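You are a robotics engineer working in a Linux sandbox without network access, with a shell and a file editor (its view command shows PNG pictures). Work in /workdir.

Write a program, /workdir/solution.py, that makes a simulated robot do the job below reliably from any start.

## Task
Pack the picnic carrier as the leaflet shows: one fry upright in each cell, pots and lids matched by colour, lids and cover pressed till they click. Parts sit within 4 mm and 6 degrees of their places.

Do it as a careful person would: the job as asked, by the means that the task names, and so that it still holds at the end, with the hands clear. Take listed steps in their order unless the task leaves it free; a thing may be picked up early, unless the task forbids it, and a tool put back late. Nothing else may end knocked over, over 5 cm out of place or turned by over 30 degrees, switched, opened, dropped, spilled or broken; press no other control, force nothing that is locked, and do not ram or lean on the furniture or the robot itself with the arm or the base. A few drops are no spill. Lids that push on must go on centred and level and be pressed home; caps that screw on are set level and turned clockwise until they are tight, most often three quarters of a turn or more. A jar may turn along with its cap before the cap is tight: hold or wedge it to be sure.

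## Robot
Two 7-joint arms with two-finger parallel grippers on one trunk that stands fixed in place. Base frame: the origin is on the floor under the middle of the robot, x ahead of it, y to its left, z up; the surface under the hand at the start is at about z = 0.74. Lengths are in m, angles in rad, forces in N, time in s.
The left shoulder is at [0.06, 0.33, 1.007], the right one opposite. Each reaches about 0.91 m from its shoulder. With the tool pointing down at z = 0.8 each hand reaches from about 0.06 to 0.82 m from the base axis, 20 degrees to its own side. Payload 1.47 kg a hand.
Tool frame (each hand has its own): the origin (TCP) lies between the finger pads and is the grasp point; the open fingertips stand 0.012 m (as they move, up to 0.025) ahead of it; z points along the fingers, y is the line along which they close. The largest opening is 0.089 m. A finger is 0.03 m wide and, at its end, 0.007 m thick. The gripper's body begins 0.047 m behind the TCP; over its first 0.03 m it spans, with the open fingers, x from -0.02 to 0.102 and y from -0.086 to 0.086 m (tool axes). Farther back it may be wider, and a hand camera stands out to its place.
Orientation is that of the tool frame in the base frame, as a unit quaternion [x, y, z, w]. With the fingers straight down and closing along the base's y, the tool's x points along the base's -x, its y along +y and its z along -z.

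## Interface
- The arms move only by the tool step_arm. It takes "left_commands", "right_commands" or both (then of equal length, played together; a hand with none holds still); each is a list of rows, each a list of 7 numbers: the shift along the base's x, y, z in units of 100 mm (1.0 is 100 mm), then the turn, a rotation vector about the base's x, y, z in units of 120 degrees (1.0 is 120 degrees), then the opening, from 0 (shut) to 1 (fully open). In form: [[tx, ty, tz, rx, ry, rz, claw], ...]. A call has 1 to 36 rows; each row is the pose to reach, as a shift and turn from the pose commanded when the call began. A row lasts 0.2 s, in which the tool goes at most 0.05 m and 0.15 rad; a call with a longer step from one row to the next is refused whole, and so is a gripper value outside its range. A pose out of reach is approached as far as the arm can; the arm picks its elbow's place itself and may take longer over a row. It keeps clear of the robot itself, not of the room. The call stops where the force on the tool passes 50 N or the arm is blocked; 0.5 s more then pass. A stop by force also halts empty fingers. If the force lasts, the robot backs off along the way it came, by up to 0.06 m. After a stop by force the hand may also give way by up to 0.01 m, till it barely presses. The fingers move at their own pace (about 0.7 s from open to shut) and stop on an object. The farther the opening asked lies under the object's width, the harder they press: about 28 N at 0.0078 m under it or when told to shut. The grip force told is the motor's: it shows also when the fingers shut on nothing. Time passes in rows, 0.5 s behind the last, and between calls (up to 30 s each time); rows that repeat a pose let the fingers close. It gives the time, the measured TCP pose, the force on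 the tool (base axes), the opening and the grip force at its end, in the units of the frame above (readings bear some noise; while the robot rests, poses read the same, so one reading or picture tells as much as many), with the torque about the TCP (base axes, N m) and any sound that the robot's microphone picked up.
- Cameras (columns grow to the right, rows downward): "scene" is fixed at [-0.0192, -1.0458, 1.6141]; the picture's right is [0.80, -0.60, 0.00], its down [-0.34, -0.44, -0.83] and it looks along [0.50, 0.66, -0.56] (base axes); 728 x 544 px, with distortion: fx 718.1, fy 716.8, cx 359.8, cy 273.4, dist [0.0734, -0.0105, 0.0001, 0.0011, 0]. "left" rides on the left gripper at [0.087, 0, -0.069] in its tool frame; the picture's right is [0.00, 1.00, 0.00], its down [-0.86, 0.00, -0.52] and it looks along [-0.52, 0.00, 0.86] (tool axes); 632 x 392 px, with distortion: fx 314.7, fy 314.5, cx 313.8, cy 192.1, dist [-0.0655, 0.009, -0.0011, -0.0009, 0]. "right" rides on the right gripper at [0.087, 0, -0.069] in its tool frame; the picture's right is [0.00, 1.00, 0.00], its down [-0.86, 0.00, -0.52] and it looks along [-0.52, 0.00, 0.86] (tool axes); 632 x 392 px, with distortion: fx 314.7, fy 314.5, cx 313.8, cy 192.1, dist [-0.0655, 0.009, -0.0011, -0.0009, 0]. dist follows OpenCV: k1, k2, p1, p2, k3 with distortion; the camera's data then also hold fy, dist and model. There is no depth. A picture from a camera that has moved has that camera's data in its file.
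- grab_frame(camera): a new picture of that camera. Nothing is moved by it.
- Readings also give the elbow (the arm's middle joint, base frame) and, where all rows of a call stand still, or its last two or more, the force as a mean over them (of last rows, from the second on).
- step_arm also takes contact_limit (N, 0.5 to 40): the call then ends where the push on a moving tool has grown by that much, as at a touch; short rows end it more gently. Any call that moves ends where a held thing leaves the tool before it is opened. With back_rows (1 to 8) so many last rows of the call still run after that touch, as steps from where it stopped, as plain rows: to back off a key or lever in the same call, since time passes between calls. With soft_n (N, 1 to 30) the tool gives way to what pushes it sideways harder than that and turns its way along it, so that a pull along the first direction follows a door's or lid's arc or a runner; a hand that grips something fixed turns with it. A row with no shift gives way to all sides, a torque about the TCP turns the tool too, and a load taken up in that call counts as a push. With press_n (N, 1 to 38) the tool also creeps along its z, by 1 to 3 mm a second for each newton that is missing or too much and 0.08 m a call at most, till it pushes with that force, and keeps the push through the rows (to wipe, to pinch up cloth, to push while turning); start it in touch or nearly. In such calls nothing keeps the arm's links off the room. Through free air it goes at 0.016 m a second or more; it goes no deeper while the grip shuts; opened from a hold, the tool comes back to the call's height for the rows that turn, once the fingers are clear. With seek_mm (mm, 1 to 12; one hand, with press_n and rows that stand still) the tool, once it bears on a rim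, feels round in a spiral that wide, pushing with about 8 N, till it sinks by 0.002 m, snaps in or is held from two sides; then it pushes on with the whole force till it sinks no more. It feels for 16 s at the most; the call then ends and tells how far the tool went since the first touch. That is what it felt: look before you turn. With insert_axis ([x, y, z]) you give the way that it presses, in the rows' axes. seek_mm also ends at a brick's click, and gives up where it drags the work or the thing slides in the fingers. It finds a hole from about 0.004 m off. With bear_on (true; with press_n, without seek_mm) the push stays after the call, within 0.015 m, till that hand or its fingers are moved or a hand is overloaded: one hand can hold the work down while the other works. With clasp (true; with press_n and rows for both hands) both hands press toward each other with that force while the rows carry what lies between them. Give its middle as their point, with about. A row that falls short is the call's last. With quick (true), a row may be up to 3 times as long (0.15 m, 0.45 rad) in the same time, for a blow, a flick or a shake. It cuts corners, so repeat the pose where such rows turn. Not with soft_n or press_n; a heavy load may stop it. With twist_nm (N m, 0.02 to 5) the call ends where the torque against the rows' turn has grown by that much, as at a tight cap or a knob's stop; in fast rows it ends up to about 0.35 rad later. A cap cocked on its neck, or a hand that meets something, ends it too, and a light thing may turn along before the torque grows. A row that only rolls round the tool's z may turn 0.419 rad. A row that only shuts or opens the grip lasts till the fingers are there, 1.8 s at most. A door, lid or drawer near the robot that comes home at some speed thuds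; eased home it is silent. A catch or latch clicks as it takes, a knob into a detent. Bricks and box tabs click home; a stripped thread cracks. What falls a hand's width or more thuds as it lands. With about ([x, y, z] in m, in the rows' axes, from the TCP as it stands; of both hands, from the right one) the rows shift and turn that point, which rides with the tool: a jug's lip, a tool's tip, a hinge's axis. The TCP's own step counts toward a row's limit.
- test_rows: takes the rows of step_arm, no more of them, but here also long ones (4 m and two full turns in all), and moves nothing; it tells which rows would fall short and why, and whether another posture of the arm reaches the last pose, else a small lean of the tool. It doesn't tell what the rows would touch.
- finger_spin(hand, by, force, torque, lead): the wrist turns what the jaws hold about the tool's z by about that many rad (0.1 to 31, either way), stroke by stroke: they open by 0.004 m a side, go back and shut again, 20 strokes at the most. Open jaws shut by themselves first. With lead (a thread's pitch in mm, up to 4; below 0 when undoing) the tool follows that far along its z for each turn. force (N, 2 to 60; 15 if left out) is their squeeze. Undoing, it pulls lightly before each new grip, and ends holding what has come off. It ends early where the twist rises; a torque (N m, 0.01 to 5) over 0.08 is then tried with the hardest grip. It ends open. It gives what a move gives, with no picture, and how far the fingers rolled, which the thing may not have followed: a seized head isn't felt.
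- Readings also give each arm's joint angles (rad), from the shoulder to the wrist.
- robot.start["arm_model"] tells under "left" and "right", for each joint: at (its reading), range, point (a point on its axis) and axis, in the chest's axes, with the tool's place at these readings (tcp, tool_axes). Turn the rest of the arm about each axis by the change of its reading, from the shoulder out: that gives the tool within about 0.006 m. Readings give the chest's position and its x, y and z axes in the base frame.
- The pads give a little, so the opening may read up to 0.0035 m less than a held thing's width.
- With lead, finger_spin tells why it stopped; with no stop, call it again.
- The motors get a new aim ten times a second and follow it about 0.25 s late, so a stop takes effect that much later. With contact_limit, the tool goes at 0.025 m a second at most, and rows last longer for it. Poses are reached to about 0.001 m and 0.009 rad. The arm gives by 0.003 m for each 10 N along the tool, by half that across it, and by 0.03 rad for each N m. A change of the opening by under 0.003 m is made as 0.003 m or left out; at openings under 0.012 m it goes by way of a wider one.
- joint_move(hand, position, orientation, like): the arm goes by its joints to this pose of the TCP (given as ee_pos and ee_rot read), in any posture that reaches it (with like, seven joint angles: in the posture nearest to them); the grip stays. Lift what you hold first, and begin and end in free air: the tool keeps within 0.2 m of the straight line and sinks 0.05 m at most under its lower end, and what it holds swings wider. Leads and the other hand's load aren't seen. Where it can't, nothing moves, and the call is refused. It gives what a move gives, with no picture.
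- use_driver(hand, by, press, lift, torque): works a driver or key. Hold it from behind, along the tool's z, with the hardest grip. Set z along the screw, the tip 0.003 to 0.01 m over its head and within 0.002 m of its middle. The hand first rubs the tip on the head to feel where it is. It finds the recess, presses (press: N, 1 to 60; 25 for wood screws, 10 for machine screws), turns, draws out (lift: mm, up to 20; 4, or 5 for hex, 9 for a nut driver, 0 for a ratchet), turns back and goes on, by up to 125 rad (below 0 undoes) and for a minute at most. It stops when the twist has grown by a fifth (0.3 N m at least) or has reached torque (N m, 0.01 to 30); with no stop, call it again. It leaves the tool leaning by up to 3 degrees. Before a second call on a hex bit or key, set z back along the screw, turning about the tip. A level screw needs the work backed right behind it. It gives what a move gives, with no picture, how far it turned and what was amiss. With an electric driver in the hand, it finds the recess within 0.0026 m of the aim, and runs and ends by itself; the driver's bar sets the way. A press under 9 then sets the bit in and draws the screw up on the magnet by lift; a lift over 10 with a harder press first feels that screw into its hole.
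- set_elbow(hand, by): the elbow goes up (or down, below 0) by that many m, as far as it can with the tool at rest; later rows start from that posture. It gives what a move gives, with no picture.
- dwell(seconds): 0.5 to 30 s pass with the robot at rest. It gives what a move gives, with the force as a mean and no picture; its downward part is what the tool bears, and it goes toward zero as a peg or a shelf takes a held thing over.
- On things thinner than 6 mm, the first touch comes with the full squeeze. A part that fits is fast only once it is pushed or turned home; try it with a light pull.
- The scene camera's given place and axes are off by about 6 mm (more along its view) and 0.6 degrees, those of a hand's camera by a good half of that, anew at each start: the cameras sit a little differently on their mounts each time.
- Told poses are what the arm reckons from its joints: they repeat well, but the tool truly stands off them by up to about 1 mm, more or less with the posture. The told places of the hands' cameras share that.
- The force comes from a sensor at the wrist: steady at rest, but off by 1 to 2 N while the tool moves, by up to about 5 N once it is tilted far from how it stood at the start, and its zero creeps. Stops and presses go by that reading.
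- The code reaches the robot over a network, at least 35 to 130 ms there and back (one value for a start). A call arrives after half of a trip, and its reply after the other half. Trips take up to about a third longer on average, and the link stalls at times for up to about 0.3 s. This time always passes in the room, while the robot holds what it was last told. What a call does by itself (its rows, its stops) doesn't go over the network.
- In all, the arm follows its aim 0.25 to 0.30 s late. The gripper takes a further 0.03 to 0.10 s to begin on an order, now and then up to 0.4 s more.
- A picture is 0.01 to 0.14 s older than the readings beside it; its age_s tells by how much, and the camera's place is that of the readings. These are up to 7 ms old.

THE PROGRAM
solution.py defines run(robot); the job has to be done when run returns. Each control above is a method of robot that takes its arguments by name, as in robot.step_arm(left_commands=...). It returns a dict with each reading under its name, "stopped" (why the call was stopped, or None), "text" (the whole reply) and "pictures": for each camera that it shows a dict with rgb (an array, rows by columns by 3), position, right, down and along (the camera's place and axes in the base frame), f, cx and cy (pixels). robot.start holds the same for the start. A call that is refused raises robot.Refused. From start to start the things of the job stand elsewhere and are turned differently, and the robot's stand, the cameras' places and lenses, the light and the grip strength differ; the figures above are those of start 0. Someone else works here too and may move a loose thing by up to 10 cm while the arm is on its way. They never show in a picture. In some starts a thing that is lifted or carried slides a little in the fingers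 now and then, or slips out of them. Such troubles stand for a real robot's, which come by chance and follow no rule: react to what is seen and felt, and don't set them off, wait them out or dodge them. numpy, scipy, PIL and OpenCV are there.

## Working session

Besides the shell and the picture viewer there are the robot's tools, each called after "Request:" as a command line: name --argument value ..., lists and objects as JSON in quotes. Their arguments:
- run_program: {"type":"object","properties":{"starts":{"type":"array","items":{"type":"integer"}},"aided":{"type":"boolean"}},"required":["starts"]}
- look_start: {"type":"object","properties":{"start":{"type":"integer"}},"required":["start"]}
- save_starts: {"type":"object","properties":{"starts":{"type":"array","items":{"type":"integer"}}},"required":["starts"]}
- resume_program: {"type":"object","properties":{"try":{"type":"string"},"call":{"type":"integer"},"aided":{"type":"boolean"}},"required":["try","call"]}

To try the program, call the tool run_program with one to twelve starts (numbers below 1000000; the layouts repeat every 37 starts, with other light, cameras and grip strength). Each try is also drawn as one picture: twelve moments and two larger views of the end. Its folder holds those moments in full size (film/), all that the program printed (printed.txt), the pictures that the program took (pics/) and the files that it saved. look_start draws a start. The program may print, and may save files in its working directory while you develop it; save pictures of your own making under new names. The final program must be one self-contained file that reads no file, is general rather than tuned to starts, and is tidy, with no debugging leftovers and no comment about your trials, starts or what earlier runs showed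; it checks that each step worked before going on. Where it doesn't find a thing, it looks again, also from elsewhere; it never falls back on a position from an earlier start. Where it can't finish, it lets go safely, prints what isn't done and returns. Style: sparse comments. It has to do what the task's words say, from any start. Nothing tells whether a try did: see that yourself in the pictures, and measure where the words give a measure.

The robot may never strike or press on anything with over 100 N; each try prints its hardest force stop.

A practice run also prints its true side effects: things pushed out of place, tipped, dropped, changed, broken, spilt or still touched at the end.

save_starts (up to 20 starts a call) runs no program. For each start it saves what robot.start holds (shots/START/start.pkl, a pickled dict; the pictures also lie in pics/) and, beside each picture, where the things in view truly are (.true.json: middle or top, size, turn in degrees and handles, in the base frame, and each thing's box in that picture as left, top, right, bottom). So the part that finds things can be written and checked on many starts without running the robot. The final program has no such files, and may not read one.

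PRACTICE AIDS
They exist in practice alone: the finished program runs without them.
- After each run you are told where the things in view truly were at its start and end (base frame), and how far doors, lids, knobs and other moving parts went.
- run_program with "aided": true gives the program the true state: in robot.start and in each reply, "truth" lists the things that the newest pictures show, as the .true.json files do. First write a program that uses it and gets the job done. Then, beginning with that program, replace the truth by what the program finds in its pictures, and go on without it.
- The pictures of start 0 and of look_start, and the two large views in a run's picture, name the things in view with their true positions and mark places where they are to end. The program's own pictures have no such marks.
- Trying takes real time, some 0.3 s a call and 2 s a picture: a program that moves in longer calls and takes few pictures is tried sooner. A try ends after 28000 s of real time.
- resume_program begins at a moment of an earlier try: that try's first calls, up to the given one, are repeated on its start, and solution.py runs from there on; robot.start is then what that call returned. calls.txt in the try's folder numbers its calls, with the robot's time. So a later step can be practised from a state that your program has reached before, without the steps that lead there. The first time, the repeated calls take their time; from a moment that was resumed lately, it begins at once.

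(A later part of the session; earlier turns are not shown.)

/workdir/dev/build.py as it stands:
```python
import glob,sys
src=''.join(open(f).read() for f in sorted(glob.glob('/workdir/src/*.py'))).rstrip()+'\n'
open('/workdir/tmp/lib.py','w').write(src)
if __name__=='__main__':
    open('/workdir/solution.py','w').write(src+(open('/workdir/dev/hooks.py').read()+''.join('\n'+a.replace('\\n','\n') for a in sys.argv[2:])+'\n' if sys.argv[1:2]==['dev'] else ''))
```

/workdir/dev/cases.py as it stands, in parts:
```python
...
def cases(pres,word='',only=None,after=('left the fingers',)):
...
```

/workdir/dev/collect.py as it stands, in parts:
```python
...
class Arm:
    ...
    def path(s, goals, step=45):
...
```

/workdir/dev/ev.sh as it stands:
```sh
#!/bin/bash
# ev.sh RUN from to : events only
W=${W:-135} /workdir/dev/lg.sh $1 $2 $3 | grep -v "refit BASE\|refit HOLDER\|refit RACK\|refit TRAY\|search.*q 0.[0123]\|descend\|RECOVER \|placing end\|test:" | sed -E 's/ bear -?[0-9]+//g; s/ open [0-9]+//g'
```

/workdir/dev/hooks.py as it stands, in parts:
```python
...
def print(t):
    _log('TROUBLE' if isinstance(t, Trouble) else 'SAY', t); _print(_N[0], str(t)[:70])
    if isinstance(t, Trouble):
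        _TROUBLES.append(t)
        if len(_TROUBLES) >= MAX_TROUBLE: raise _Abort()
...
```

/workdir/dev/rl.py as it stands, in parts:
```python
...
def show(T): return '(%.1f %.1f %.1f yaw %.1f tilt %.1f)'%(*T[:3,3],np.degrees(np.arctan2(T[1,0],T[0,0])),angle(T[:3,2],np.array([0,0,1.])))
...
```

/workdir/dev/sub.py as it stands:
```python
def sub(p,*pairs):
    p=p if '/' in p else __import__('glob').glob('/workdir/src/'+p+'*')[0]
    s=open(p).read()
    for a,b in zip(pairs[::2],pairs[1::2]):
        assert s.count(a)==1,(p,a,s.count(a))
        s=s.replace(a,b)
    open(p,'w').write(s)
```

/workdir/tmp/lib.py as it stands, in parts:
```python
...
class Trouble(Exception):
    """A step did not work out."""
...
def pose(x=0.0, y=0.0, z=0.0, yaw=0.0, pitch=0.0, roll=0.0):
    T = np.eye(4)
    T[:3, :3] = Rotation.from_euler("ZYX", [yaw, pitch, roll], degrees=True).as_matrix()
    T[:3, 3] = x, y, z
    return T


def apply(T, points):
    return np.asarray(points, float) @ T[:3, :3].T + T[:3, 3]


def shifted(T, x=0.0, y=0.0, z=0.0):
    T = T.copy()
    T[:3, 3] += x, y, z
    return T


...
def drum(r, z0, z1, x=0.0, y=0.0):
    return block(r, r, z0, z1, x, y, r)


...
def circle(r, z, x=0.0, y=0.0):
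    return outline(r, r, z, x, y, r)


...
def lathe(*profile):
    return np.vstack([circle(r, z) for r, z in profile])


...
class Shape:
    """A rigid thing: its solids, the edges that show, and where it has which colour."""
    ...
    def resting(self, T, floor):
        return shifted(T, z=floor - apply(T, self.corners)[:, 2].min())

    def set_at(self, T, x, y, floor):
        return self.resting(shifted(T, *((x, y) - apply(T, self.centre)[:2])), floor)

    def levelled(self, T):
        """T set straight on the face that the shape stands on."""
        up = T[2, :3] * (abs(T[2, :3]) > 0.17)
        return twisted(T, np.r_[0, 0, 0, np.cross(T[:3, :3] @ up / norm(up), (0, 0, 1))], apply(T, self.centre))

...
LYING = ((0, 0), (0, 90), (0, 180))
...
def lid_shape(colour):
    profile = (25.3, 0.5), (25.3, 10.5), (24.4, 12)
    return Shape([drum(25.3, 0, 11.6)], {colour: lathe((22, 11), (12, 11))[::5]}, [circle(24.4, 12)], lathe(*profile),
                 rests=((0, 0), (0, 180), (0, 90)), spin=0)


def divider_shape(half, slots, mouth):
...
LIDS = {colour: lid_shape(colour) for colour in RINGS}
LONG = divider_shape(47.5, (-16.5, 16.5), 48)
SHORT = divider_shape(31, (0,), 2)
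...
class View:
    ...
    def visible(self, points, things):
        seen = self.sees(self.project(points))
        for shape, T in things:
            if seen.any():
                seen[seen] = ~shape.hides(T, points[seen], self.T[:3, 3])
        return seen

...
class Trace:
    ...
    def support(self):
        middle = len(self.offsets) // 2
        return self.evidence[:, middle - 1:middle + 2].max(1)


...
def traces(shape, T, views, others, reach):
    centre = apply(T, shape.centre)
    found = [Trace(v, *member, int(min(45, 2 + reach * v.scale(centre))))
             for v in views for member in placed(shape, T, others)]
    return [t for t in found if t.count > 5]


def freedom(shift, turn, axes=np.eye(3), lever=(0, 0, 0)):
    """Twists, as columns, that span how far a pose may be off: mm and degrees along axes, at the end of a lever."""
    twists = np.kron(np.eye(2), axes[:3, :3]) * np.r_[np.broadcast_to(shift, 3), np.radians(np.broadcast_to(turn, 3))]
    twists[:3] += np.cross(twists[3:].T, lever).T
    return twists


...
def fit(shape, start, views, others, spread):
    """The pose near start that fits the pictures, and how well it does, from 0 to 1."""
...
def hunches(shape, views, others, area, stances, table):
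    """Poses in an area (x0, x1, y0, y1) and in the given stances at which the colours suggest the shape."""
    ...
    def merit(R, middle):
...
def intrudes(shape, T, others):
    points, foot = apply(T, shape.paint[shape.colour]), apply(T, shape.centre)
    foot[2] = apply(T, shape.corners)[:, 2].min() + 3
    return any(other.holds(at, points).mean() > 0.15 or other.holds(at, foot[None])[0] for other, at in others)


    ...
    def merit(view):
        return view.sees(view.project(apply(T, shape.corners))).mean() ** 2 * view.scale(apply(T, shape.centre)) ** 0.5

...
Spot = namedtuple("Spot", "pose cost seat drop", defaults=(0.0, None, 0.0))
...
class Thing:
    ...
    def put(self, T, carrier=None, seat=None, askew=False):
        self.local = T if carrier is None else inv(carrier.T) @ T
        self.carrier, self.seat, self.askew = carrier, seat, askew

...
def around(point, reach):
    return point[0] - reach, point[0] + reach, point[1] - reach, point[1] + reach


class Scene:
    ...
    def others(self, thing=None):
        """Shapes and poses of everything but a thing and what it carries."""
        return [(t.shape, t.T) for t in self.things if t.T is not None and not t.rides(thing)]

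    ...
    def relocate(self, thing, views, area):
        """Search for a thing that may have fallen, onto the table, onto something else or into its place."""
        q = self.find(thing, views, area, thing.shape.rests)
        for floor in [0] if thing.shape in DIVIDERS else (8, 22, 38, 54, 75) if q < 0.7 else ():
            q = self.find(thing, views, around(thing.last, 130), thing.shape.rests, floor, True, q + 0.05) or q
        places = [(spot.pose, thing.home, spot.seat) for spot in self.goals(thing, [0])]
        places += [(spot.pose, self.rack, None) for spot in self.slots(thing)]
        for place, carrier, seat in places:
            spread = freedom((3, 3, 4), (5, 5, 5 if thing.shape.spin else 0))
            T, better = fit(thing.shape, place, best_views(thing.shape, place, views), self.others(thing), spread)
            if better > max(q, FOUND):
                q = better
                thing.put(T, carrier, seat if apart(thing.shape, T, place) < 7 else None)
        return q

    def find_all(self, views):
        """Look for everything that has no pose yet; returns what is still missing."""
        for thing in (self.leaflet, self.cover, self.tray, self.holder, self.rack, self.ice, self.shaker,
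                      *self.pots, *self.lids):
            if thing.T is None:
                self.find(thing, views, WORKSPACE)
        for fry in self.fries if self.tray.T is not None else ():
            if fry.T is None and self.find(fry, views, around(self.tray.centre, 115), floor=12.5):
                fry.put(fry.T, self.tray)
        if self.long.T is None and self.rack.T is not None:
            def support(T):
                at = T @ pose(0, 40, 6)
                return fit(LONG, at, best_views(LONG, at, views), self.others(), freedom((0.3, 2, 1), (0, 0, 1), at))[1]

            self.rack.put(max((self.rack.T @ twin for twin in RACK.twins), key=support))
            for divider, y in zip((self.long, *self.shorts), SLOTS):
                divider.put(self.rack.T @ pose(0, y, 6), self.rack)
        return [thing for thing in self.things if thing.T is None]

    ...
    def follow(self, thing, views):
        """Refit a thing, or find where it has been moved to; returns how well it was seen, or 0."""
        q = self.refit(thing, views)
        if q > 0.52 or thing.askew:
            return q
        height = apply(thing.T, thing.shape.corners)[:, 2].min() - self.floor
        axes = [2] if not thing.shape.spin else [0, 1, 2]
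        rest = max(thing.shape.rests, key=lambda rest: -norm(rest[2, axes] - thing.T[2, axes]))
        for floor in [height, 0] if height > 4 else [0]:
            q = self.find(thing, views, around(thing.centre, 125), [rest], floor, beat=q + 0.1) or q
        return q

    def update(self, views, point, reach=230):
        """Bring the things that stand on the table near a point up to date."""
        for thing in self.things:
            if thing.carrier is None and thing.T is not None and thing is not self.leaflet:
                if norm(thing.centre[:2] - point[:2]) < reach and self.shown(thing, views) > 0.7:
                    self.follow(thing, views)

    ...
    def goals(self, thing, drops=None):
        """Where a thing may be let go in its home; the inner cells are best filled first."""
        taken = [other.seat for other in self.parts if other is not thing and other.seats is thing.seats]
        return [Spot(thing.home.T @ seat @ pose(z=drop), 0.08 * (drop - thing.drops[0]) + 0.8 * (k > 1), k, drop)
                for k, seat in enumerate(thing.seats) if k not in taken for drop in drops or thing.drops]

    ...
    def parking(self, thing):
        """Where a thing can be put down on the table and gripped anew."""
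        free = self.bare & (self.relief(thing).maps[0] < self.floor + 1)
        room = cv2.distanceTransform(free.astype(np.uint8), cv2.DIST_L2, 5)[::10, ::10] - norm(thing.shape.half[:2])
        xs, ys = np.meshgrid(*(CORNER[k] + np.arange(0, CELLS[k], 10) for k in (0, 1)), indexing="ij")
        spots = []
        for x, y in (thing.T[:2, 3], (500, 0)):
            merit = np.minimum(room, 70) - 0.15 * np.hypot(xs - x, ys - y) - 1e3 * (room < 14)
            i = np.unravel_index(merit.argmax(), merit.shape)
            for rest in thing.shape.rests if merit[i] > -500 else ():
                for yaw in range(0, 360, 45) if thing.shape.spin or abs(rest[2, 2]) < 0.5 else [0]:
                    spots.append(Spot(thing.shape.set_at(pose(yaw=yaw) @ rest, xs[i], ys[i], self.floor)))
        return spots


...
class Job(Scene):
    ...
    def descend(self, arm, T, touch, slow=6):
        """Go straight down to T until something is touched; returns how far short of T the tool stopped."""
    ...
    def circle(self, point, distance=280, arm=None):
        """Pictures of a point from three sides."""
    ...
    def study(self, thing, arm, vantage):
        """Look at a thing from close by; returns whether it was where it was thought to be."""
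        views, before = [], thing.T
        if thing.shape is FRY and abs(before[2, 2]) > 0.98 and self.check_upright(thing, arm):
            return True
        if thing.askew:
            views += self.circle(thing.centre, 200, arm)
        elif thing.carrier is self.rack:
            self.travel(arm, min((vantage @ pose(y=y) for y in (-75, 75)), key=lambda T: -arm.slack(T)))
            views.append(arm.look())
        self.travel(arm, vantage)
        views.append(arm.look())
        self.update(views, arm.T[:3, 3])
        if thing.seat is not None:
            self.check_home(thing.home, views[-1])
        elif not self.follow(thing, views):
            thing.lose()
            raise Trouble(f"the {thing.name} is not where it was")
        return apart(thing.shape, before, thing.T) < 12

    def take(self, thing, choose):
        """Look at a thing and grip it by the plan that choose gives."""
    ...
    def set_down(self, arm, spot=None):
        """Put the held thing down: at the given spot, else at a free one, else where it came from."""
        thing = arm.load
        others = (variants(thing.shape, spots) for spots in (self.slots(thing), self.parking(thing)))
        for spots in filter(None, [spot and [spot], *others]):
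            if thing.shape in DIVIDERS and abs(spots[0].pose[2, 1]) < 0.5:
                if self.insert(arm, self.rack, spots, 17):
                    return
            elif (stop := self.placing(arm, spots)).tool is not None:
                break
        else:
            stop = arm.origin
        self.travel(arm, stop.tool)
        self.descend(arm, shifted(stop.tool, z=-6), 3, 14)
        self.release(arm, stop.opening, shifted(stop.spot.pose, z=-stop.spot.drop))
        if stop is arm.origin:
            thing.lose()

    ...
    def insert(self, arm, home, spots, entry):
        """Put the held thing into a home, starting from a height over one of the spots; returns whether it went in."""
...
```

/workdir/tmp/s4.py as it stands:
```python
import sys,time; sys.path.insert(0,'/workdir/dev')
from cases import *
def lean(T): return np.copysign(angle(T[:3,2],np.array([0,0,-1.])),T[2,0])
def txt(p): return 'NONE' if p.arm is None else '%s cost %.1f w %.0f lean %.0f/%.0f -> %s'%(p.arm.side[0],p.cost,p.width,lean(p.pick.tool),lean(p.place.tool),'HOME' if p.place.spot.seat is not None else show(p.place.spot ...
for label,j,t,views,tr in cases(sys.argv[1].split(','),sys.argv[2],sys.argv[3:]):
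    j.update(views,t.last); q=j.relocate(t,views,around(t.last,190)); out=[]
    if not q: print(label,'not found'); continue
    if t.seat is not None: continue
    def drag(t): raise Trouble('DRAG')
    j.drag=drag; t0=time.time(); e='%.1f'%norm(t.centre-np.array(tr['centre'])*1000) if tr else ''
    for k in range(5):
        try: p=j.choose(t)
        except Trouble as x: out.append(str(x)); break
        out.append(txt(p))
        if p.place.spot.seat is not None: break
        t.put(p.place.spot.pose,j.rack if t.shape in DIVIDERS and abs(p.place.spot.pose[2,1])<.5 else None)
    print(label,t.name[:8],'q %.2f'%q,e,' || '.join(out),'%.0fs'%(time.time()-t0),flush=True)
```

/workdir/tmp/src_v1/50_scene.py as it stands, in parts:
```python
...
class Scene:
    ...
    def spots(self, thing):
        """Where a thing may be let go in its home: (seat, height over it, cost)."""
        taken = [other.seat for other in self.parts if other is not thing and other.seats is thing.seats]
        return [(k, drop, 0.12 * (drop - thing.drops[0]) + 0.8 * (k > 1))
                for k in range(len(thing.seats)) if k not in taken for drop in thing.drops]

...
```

View /workdir/tmp/o.png

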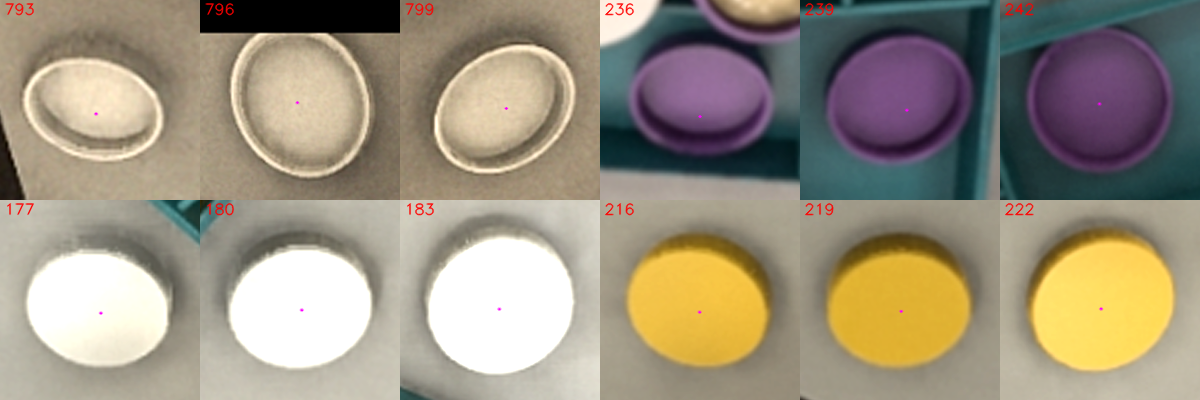

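```bash
cd /workdir; cat > tmp/e.py <<'E'
import sys; sys.path.insert(0,'/workdir/dev')
from sub import sub
sub('10','''    return Shape([drum(25.3, 0, 11.6)], {colour: lathe((22, 11), (12, 11))[::5]}, [circle(24.4, 12)], lathe(*profile),
                 rests=((0, 0), (0, 180), (0, 90)), spin=0)
''','''    return Shape([drum(25.3, 0.4, 11.6)], {colour: lathe((22, 11), (12, 11))[::5]}, [circle(24.4, 12), circle(24.6, 0)],
                 lathe(*profile), rests=LYING, spin=0)
''','LONG = divider_shape(','LID_FACE = Shape([drum(25.3, 0.4, 11.6)], {"card": None}, [circle(20, 12)])\nLONG = divider_shape(')
sub('50','''        places = [(spot.pose, thing.home, spot.seat) for spot in self.goals(thing, [0])]
''','''        if q:
            self.turn_over(thing, views)
        places = [(spot.pose, thing.home, spot.seat) for spot in self.goals(thing, [0])]
''','''    def find_all(self, views):''','''    def turn_over(self, thing, views):
        """Settle which way up a lid is: its closed side shows no edges within the rim."""
        def marks(T):
            return sum((t.support() - 0.1).sum() for t in traces(LID_FACE, T, views, self.others(thing), 0))

        if thing in self.lids:
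            thing.put(min(thing.T, thing.T @ pose(z=12, roll=180), key=marks), askew=thing.askew)

    def find_all(self, views):''','''        spots = []
        for x, y in''','''        spots, rests = [], [(rest, 0) for rest in thing.shape.rests]
        if thing in self.lids:  # let go at a slant, an upturned lid topples over
            rests[1:] = [(pose(roll=65), drop) for drop in (0, 10, 20)]
        for x, y in''','''            for rest in thing.shape.rests if merit[i] > -500 else ():''','''            for rest, drop in rests if merit[i] > -500 else ():''',
'''                    spots.append(Spot(thing.shape.set_at(pose(yaw=yaw) @ rest, xs[i], ys[i], self.floor)))
''','''                    T = thing.shape.set_at(pose(yaw=yaw) @ rest, xs[i], ys[i], self.floor + drop)
                    spots.append(Spot(T, drop / 5, drop=drop))
''')
sub('60','''            raise Trouble(f"the {thing.name} is not where it was")
''','''            raise Trouble(f"the {thing.name} is not where it was")
        else:
            self.turn_over(thing, views)
''','self.descend(arm, shifted(stop.tool, z=-6), 3, 14)','self.descend(arm, shifted(stop.tool, z=-6 * (stop.spot.drop < 8)), 3, 14)')
E
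python tmp/e.py; python dev/build.py dev; python dev/cases.py 021,022 lid | cut -c1-100;  python tmp/s4.py 021 lid; dev/ev.sh 021_start34 1455 1560 | head -50
```

```text
021_start1:175 white lid q 0.53 (479.1 -183.2 752.7 yaw 0.8 tilt 5.4)   13s
021_start1:750 purple lid q 0.88 (483.8 -162.5 742.0 yaw 0.8 tilt 0.0)   2s
021_start16:161 white lid q 0.00    14s
021_start16:651 purple lid q 0.79 (627.2 93.3 780.7 yaw 126.7 tilt 0.1) seat 0  7s
021_start26:183 white lid q 0.76 (577.0 -109.5 740.2 yaw -0.1 tilt 0.0)   3s
021_start26:252 yellow lid q 0.78 (608.4 -25.8 781.0 yaw -68.9 tilt 0.1) seat 0  7s
021_start34:242 purple lid q 0.75 (579.4 53.8 763.8 yaw -1.2 tilt 167.8)   9s
021_start8:222 yellow lid q 0.92 (440.9 -132.2 741.1 yaw -0.1 tilt 0.0)   2s
022_start128:210 white lid q 0.75 (627.5 -104.4 739.7 yaw 0.1 tilt 0.0)   3s
021_start1:175 white li q 0.53  r cost 3.7 w 50 lean -5/-0 -> HOME 0s
021_start1:750 purple l q 0.88  r cost 3.8 w 50 lean -0/0 -> HOME 0s
021_start16:161 not found
021_start26:183 white li q 0.76  r cost 3.7 w 50 lean 0/-0 -> HOME 0s
021_start34:242 purple l q 0.75  DRAG 3s
021_start8:222 yellow l q 0.92  l cost 4.5 w 50 lean -0/0 -> HOME 0s
1457 PACKED fry False
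1457 FAILED fry
1458 PACK fry (580.6 438.2 763.4 yaw 89.5 tilt 90.0)
1458 plan left cost 11.3 w 19 pick[2.9 lean 45 slack 331] place[4.5 lean -45 slack 100 seat 2 drop 8]
1464 refit FRY q 0.57 d [-0.6 -2.1 0] err [-1.1 -1.3 1.4]
1464 plan left cost 10.8 w 19 pick[2.9 lean 45 slack 332] place[4.6 lean -45 slack 101 seat 2 drop 8]
1468 took w 19.2 q [-0.2 0.4 0 2.2 2.6 0.3 -2.7]
1469 INJECT fry row 3
1471 TROUBLE the fry left the fingers
1483 refit SHORT q 0.82 d [-0.4 -0.3 0] err [0 -0.6 1.6]
1483 search FRY 3 2 q 0.68 (581.4 386.9 750.4 yaw 92.1 tilt 90.0)
1483 search FRY 3 2 q 0.70 (581.3 387.4 749.6 yaw 91.3 tilt 90.2)
1483 search FRY 3 2 q 0.40 (581.7 384.7 766.8 yaw 87.3 tilt 96.5)
1483 RECOVERED (581.4 386.9 750.4 yaw 92.1 tilt 90.0)
1483 DRAG fry (581.4 386.9 750.4 yaw 92.1 tilt 90.0)
1488 TROUBLE no grip on the fry
1499 search FRY 3 2 q 0.64 (475.1 342.8 750.5 yaw 92.7 tilt 90.0)
1499 search FRY 3 2 q 0.69 (475.2 343.0 750.1 yaw 91.1 tilt 91.5)
1499 RECOVERED (475.2 343.0 750.1 yaw 91.1 tilt 91.5)
1499 plan left cost 12.1 w 19 pick[1.3 lean -32 slack 96] place[7.5 lean 60 slack 361 seat 4 drop 8]
1513 refit FRY q 0.63 d [-0.4 -0.9 -0.1] r [0.2 0.4 -0.1] err [-0.2 -1 0]
1513 refit FRY q 0.63 d [0 0 0] r [0.5 0.1 0] err [-0.2 -1 0]
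1513 plan left cost 11.9 w 19 pick[1.1 lean -32 slack 90] place[6.9 lean 60 slack 362 seat 4 drop 4]
1517 took w 19.5 q [0.1 0.8 -0.2 1.5 0.1 1.5 -0.1]
1521 grip FRY q 0.44 d [-4.3 -0.1 2.3] err [-4.3 1.1 2.6]
1524 grip FRY q 0.51 d [-4.4 -0.1 2.3] err [-4 1.4 1.9]
1526 insert True
1530 inspect fry 1.00 local (34.1 -16.4 4.0 yaw -0.7 tilt 0.0) TRUE off [-0.7 0.1 0] yaw 9 tilt 180
1530 PACKED fry True
1530 STRAIGHT True astray False
1530 PACK fry (582.1 476.9 763.3 yaw 94.5 tilt 90.0)
1530 plan left cost 10.0 w 19 pick[2.3 lean 45 slack 323] place[4.5 lean -45 slack 103 seat 2 drop 8]
1536 refit FRY q 0.63 d [-2 -0.9 0] r [0 0 -0.3] err [-1 -1.9 1.3]
1536 plan left cost 9.8 w 19 pick[2.3 lean 45 slack 324] place[4.5 lean -45 slack 77 seat 2 drop 8]
1540 took w 19.8 q [-0.2 0.4 -0.1 2.2 2.6 0.3 -2.7]
1545 grip FRY q 0.59 d [-0.6 -0.3 -0.6] r [0.4 0 -0.4] err [-2.1 0.1 -2.4]
1548 insert False
1548 placing NONE
1551 plan left cost 2.8 w 19 pick[0.0 lean -0 slack 65] place[1.1 lean 0 slack 115 seat 2 drop 0]
1560 plan left cost 2.6 w 19 pick[0.0 lean 0 slack 68] place[0.8 lean 0 slack 115 seat 2 drop 0]
```

```bash
cd /workdir; cat > tmp/e.py <<'E'
import sys; sys.path.insert(0,'/workdir/dev')
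from sub import sub
sub('10','''    return Shape([drum(25.3, 0.4, 11.6)], {colour: lathe((22, 11), (12, 11))[::5]}, [circle(24.4, 12), circle(24.6, 0)],
                 lathe(*profile), rests=LYING, spin=0)
''','''    return Shape([drum(25.3, 0, 11.6)], {colour: lathe((22, 11), (12, 11))[::5]}, [circle(24.4, 12)], lathe(*profile),
                 rests=LYING[:2], spin=0)
''','LID_FACE = Shape([drum(25.3, 0.4, 11.6)]','LID_FACE = Shape([drum(25.3, 0, 11.6)]')
sub('50','''        axes = [2] if not thing.shape.spin else [0, 1, 2]
        rest = max(thing.shape.rests, key=lambda rest: -norm(rest[2, axes] - thing.T[2, axes]))
''','''        rest = thing.shape.levelled(thing.T)
''')
E
python tmp/e.py; python dev/build.py dev; cat > tmp/s6.py <<'E'
import sys,time; sys.path.insert(0,'/workdir/dev')
from cases import *
for label,j,t,views,tr in cases(['021'],'white lid',['16:161','1:175']):
    j.update(views,t.last); oth=j.others(t); sh=t.shape
    c={'16:161':(531,-84,755),'t1:175':(480,-183,755)}[label[-6:]]
    for k in range(3):
        T,q=fit(sh,pose(*c),views,oth,freedom(7,25)); print(label,'%.2f'%q,show(T),intrudes(sh,T,oth),max(v.visible(apply(T,sh.corners),oth).mean() for v in views))
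    for fl in (8,22):
        g=hunches(sh,views,oth,around(t.last,130),[sh.resting(r,j.floor+fl) for r in sh.rests],j.bare); print(fl,[(k,show(T)) for k,T in enumerate(g) if norm(apply(T,sh.centre)-c)<25])
E
python tmp/s6.py
```

```text
021_start1:175 0.74 (478.2 -183.5 751.4 yaw -1.1 tilt 16.2) True 1.0
021_start1:175 0.73 (478.2 -183.4 751.4 yaw -1.0 tilt 16.0) True 1.0
021_start1:175 0.74 (478.1 -183.4 751.4 yaw -1.4 tilt 16.1) True 1.0
8 [(0, '(478.0 -181.1 750.4 yaw 0.0 tilt 0.0)'), (8, '(476.9 -191.8 775.7 yaw 169.4 tilt 90.0)'), (9, '(494.1 -191.8 775.7 yaw -169.4 tilt 90.0)'), (10, '(484.9 -196.0 775.7 yaw 148.2 tilt 90.0)'), (12, '(472.8 -173.5 775.7 yaw 63.5 tilt 90.0)'), (13, '(467.2 -180.5 775.7 yaw 84.7 tilt 90.0)')]
22 [(0, '(483.0 -181.1 764.4 yaw 0.0 tilt 0.0)')]
021_start16:161 0.82 (536.6 -91.5 748.7 yaw 1.0 tilt 14.9) True 1.0
021_start16:161 0.82 (536.6 -91.5 748.7 yaw 0.0 tilt 14.8) True 1.0
021_start16:161 0.82 (536.6 -91.5 748.7 yaw 0.8 tilt 14.9) True 1.0
8 [(0, '(533.5 -88.5 748.1 yaw 0.0 tilt 0.0)'), (2, '(549.3 -93.0 773.4 yaw -84.7 tilt 90.0)'), (5, '(533.5 -77.7 773.4 yaw 0.0 tilt 90.0)'), (6, '(544.1 -100.1 773.4 yaw -105.9 tilt 90.0)'), (8, '(532.4 -94.2 773.4 yaw 169.4 tilt 90.0)'), (10, '(543.7 -85.9 773.4 yaw -63.5 tilt 90.0)'), (13, '(527.7 -93.0 773.4 yaw 84.7 tilt 90.0)')]
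22 [(0, '(533.5 -83.5 762.1 yaw 0.0 tilt 0.0)')]
```

```bash
cd /workdir && ls && wc -l src/*.py
```

```text
dev
log.txt
pics
runs
shots
solution.py
src
start0
tmp
  307 src/10_geometry.py
  430 src/20_vision.py
  160 src/30_arm.py
  211 src/40_plan.py
  263 src/50_scene.py
  536 src/60_job.py
 1907 total
```

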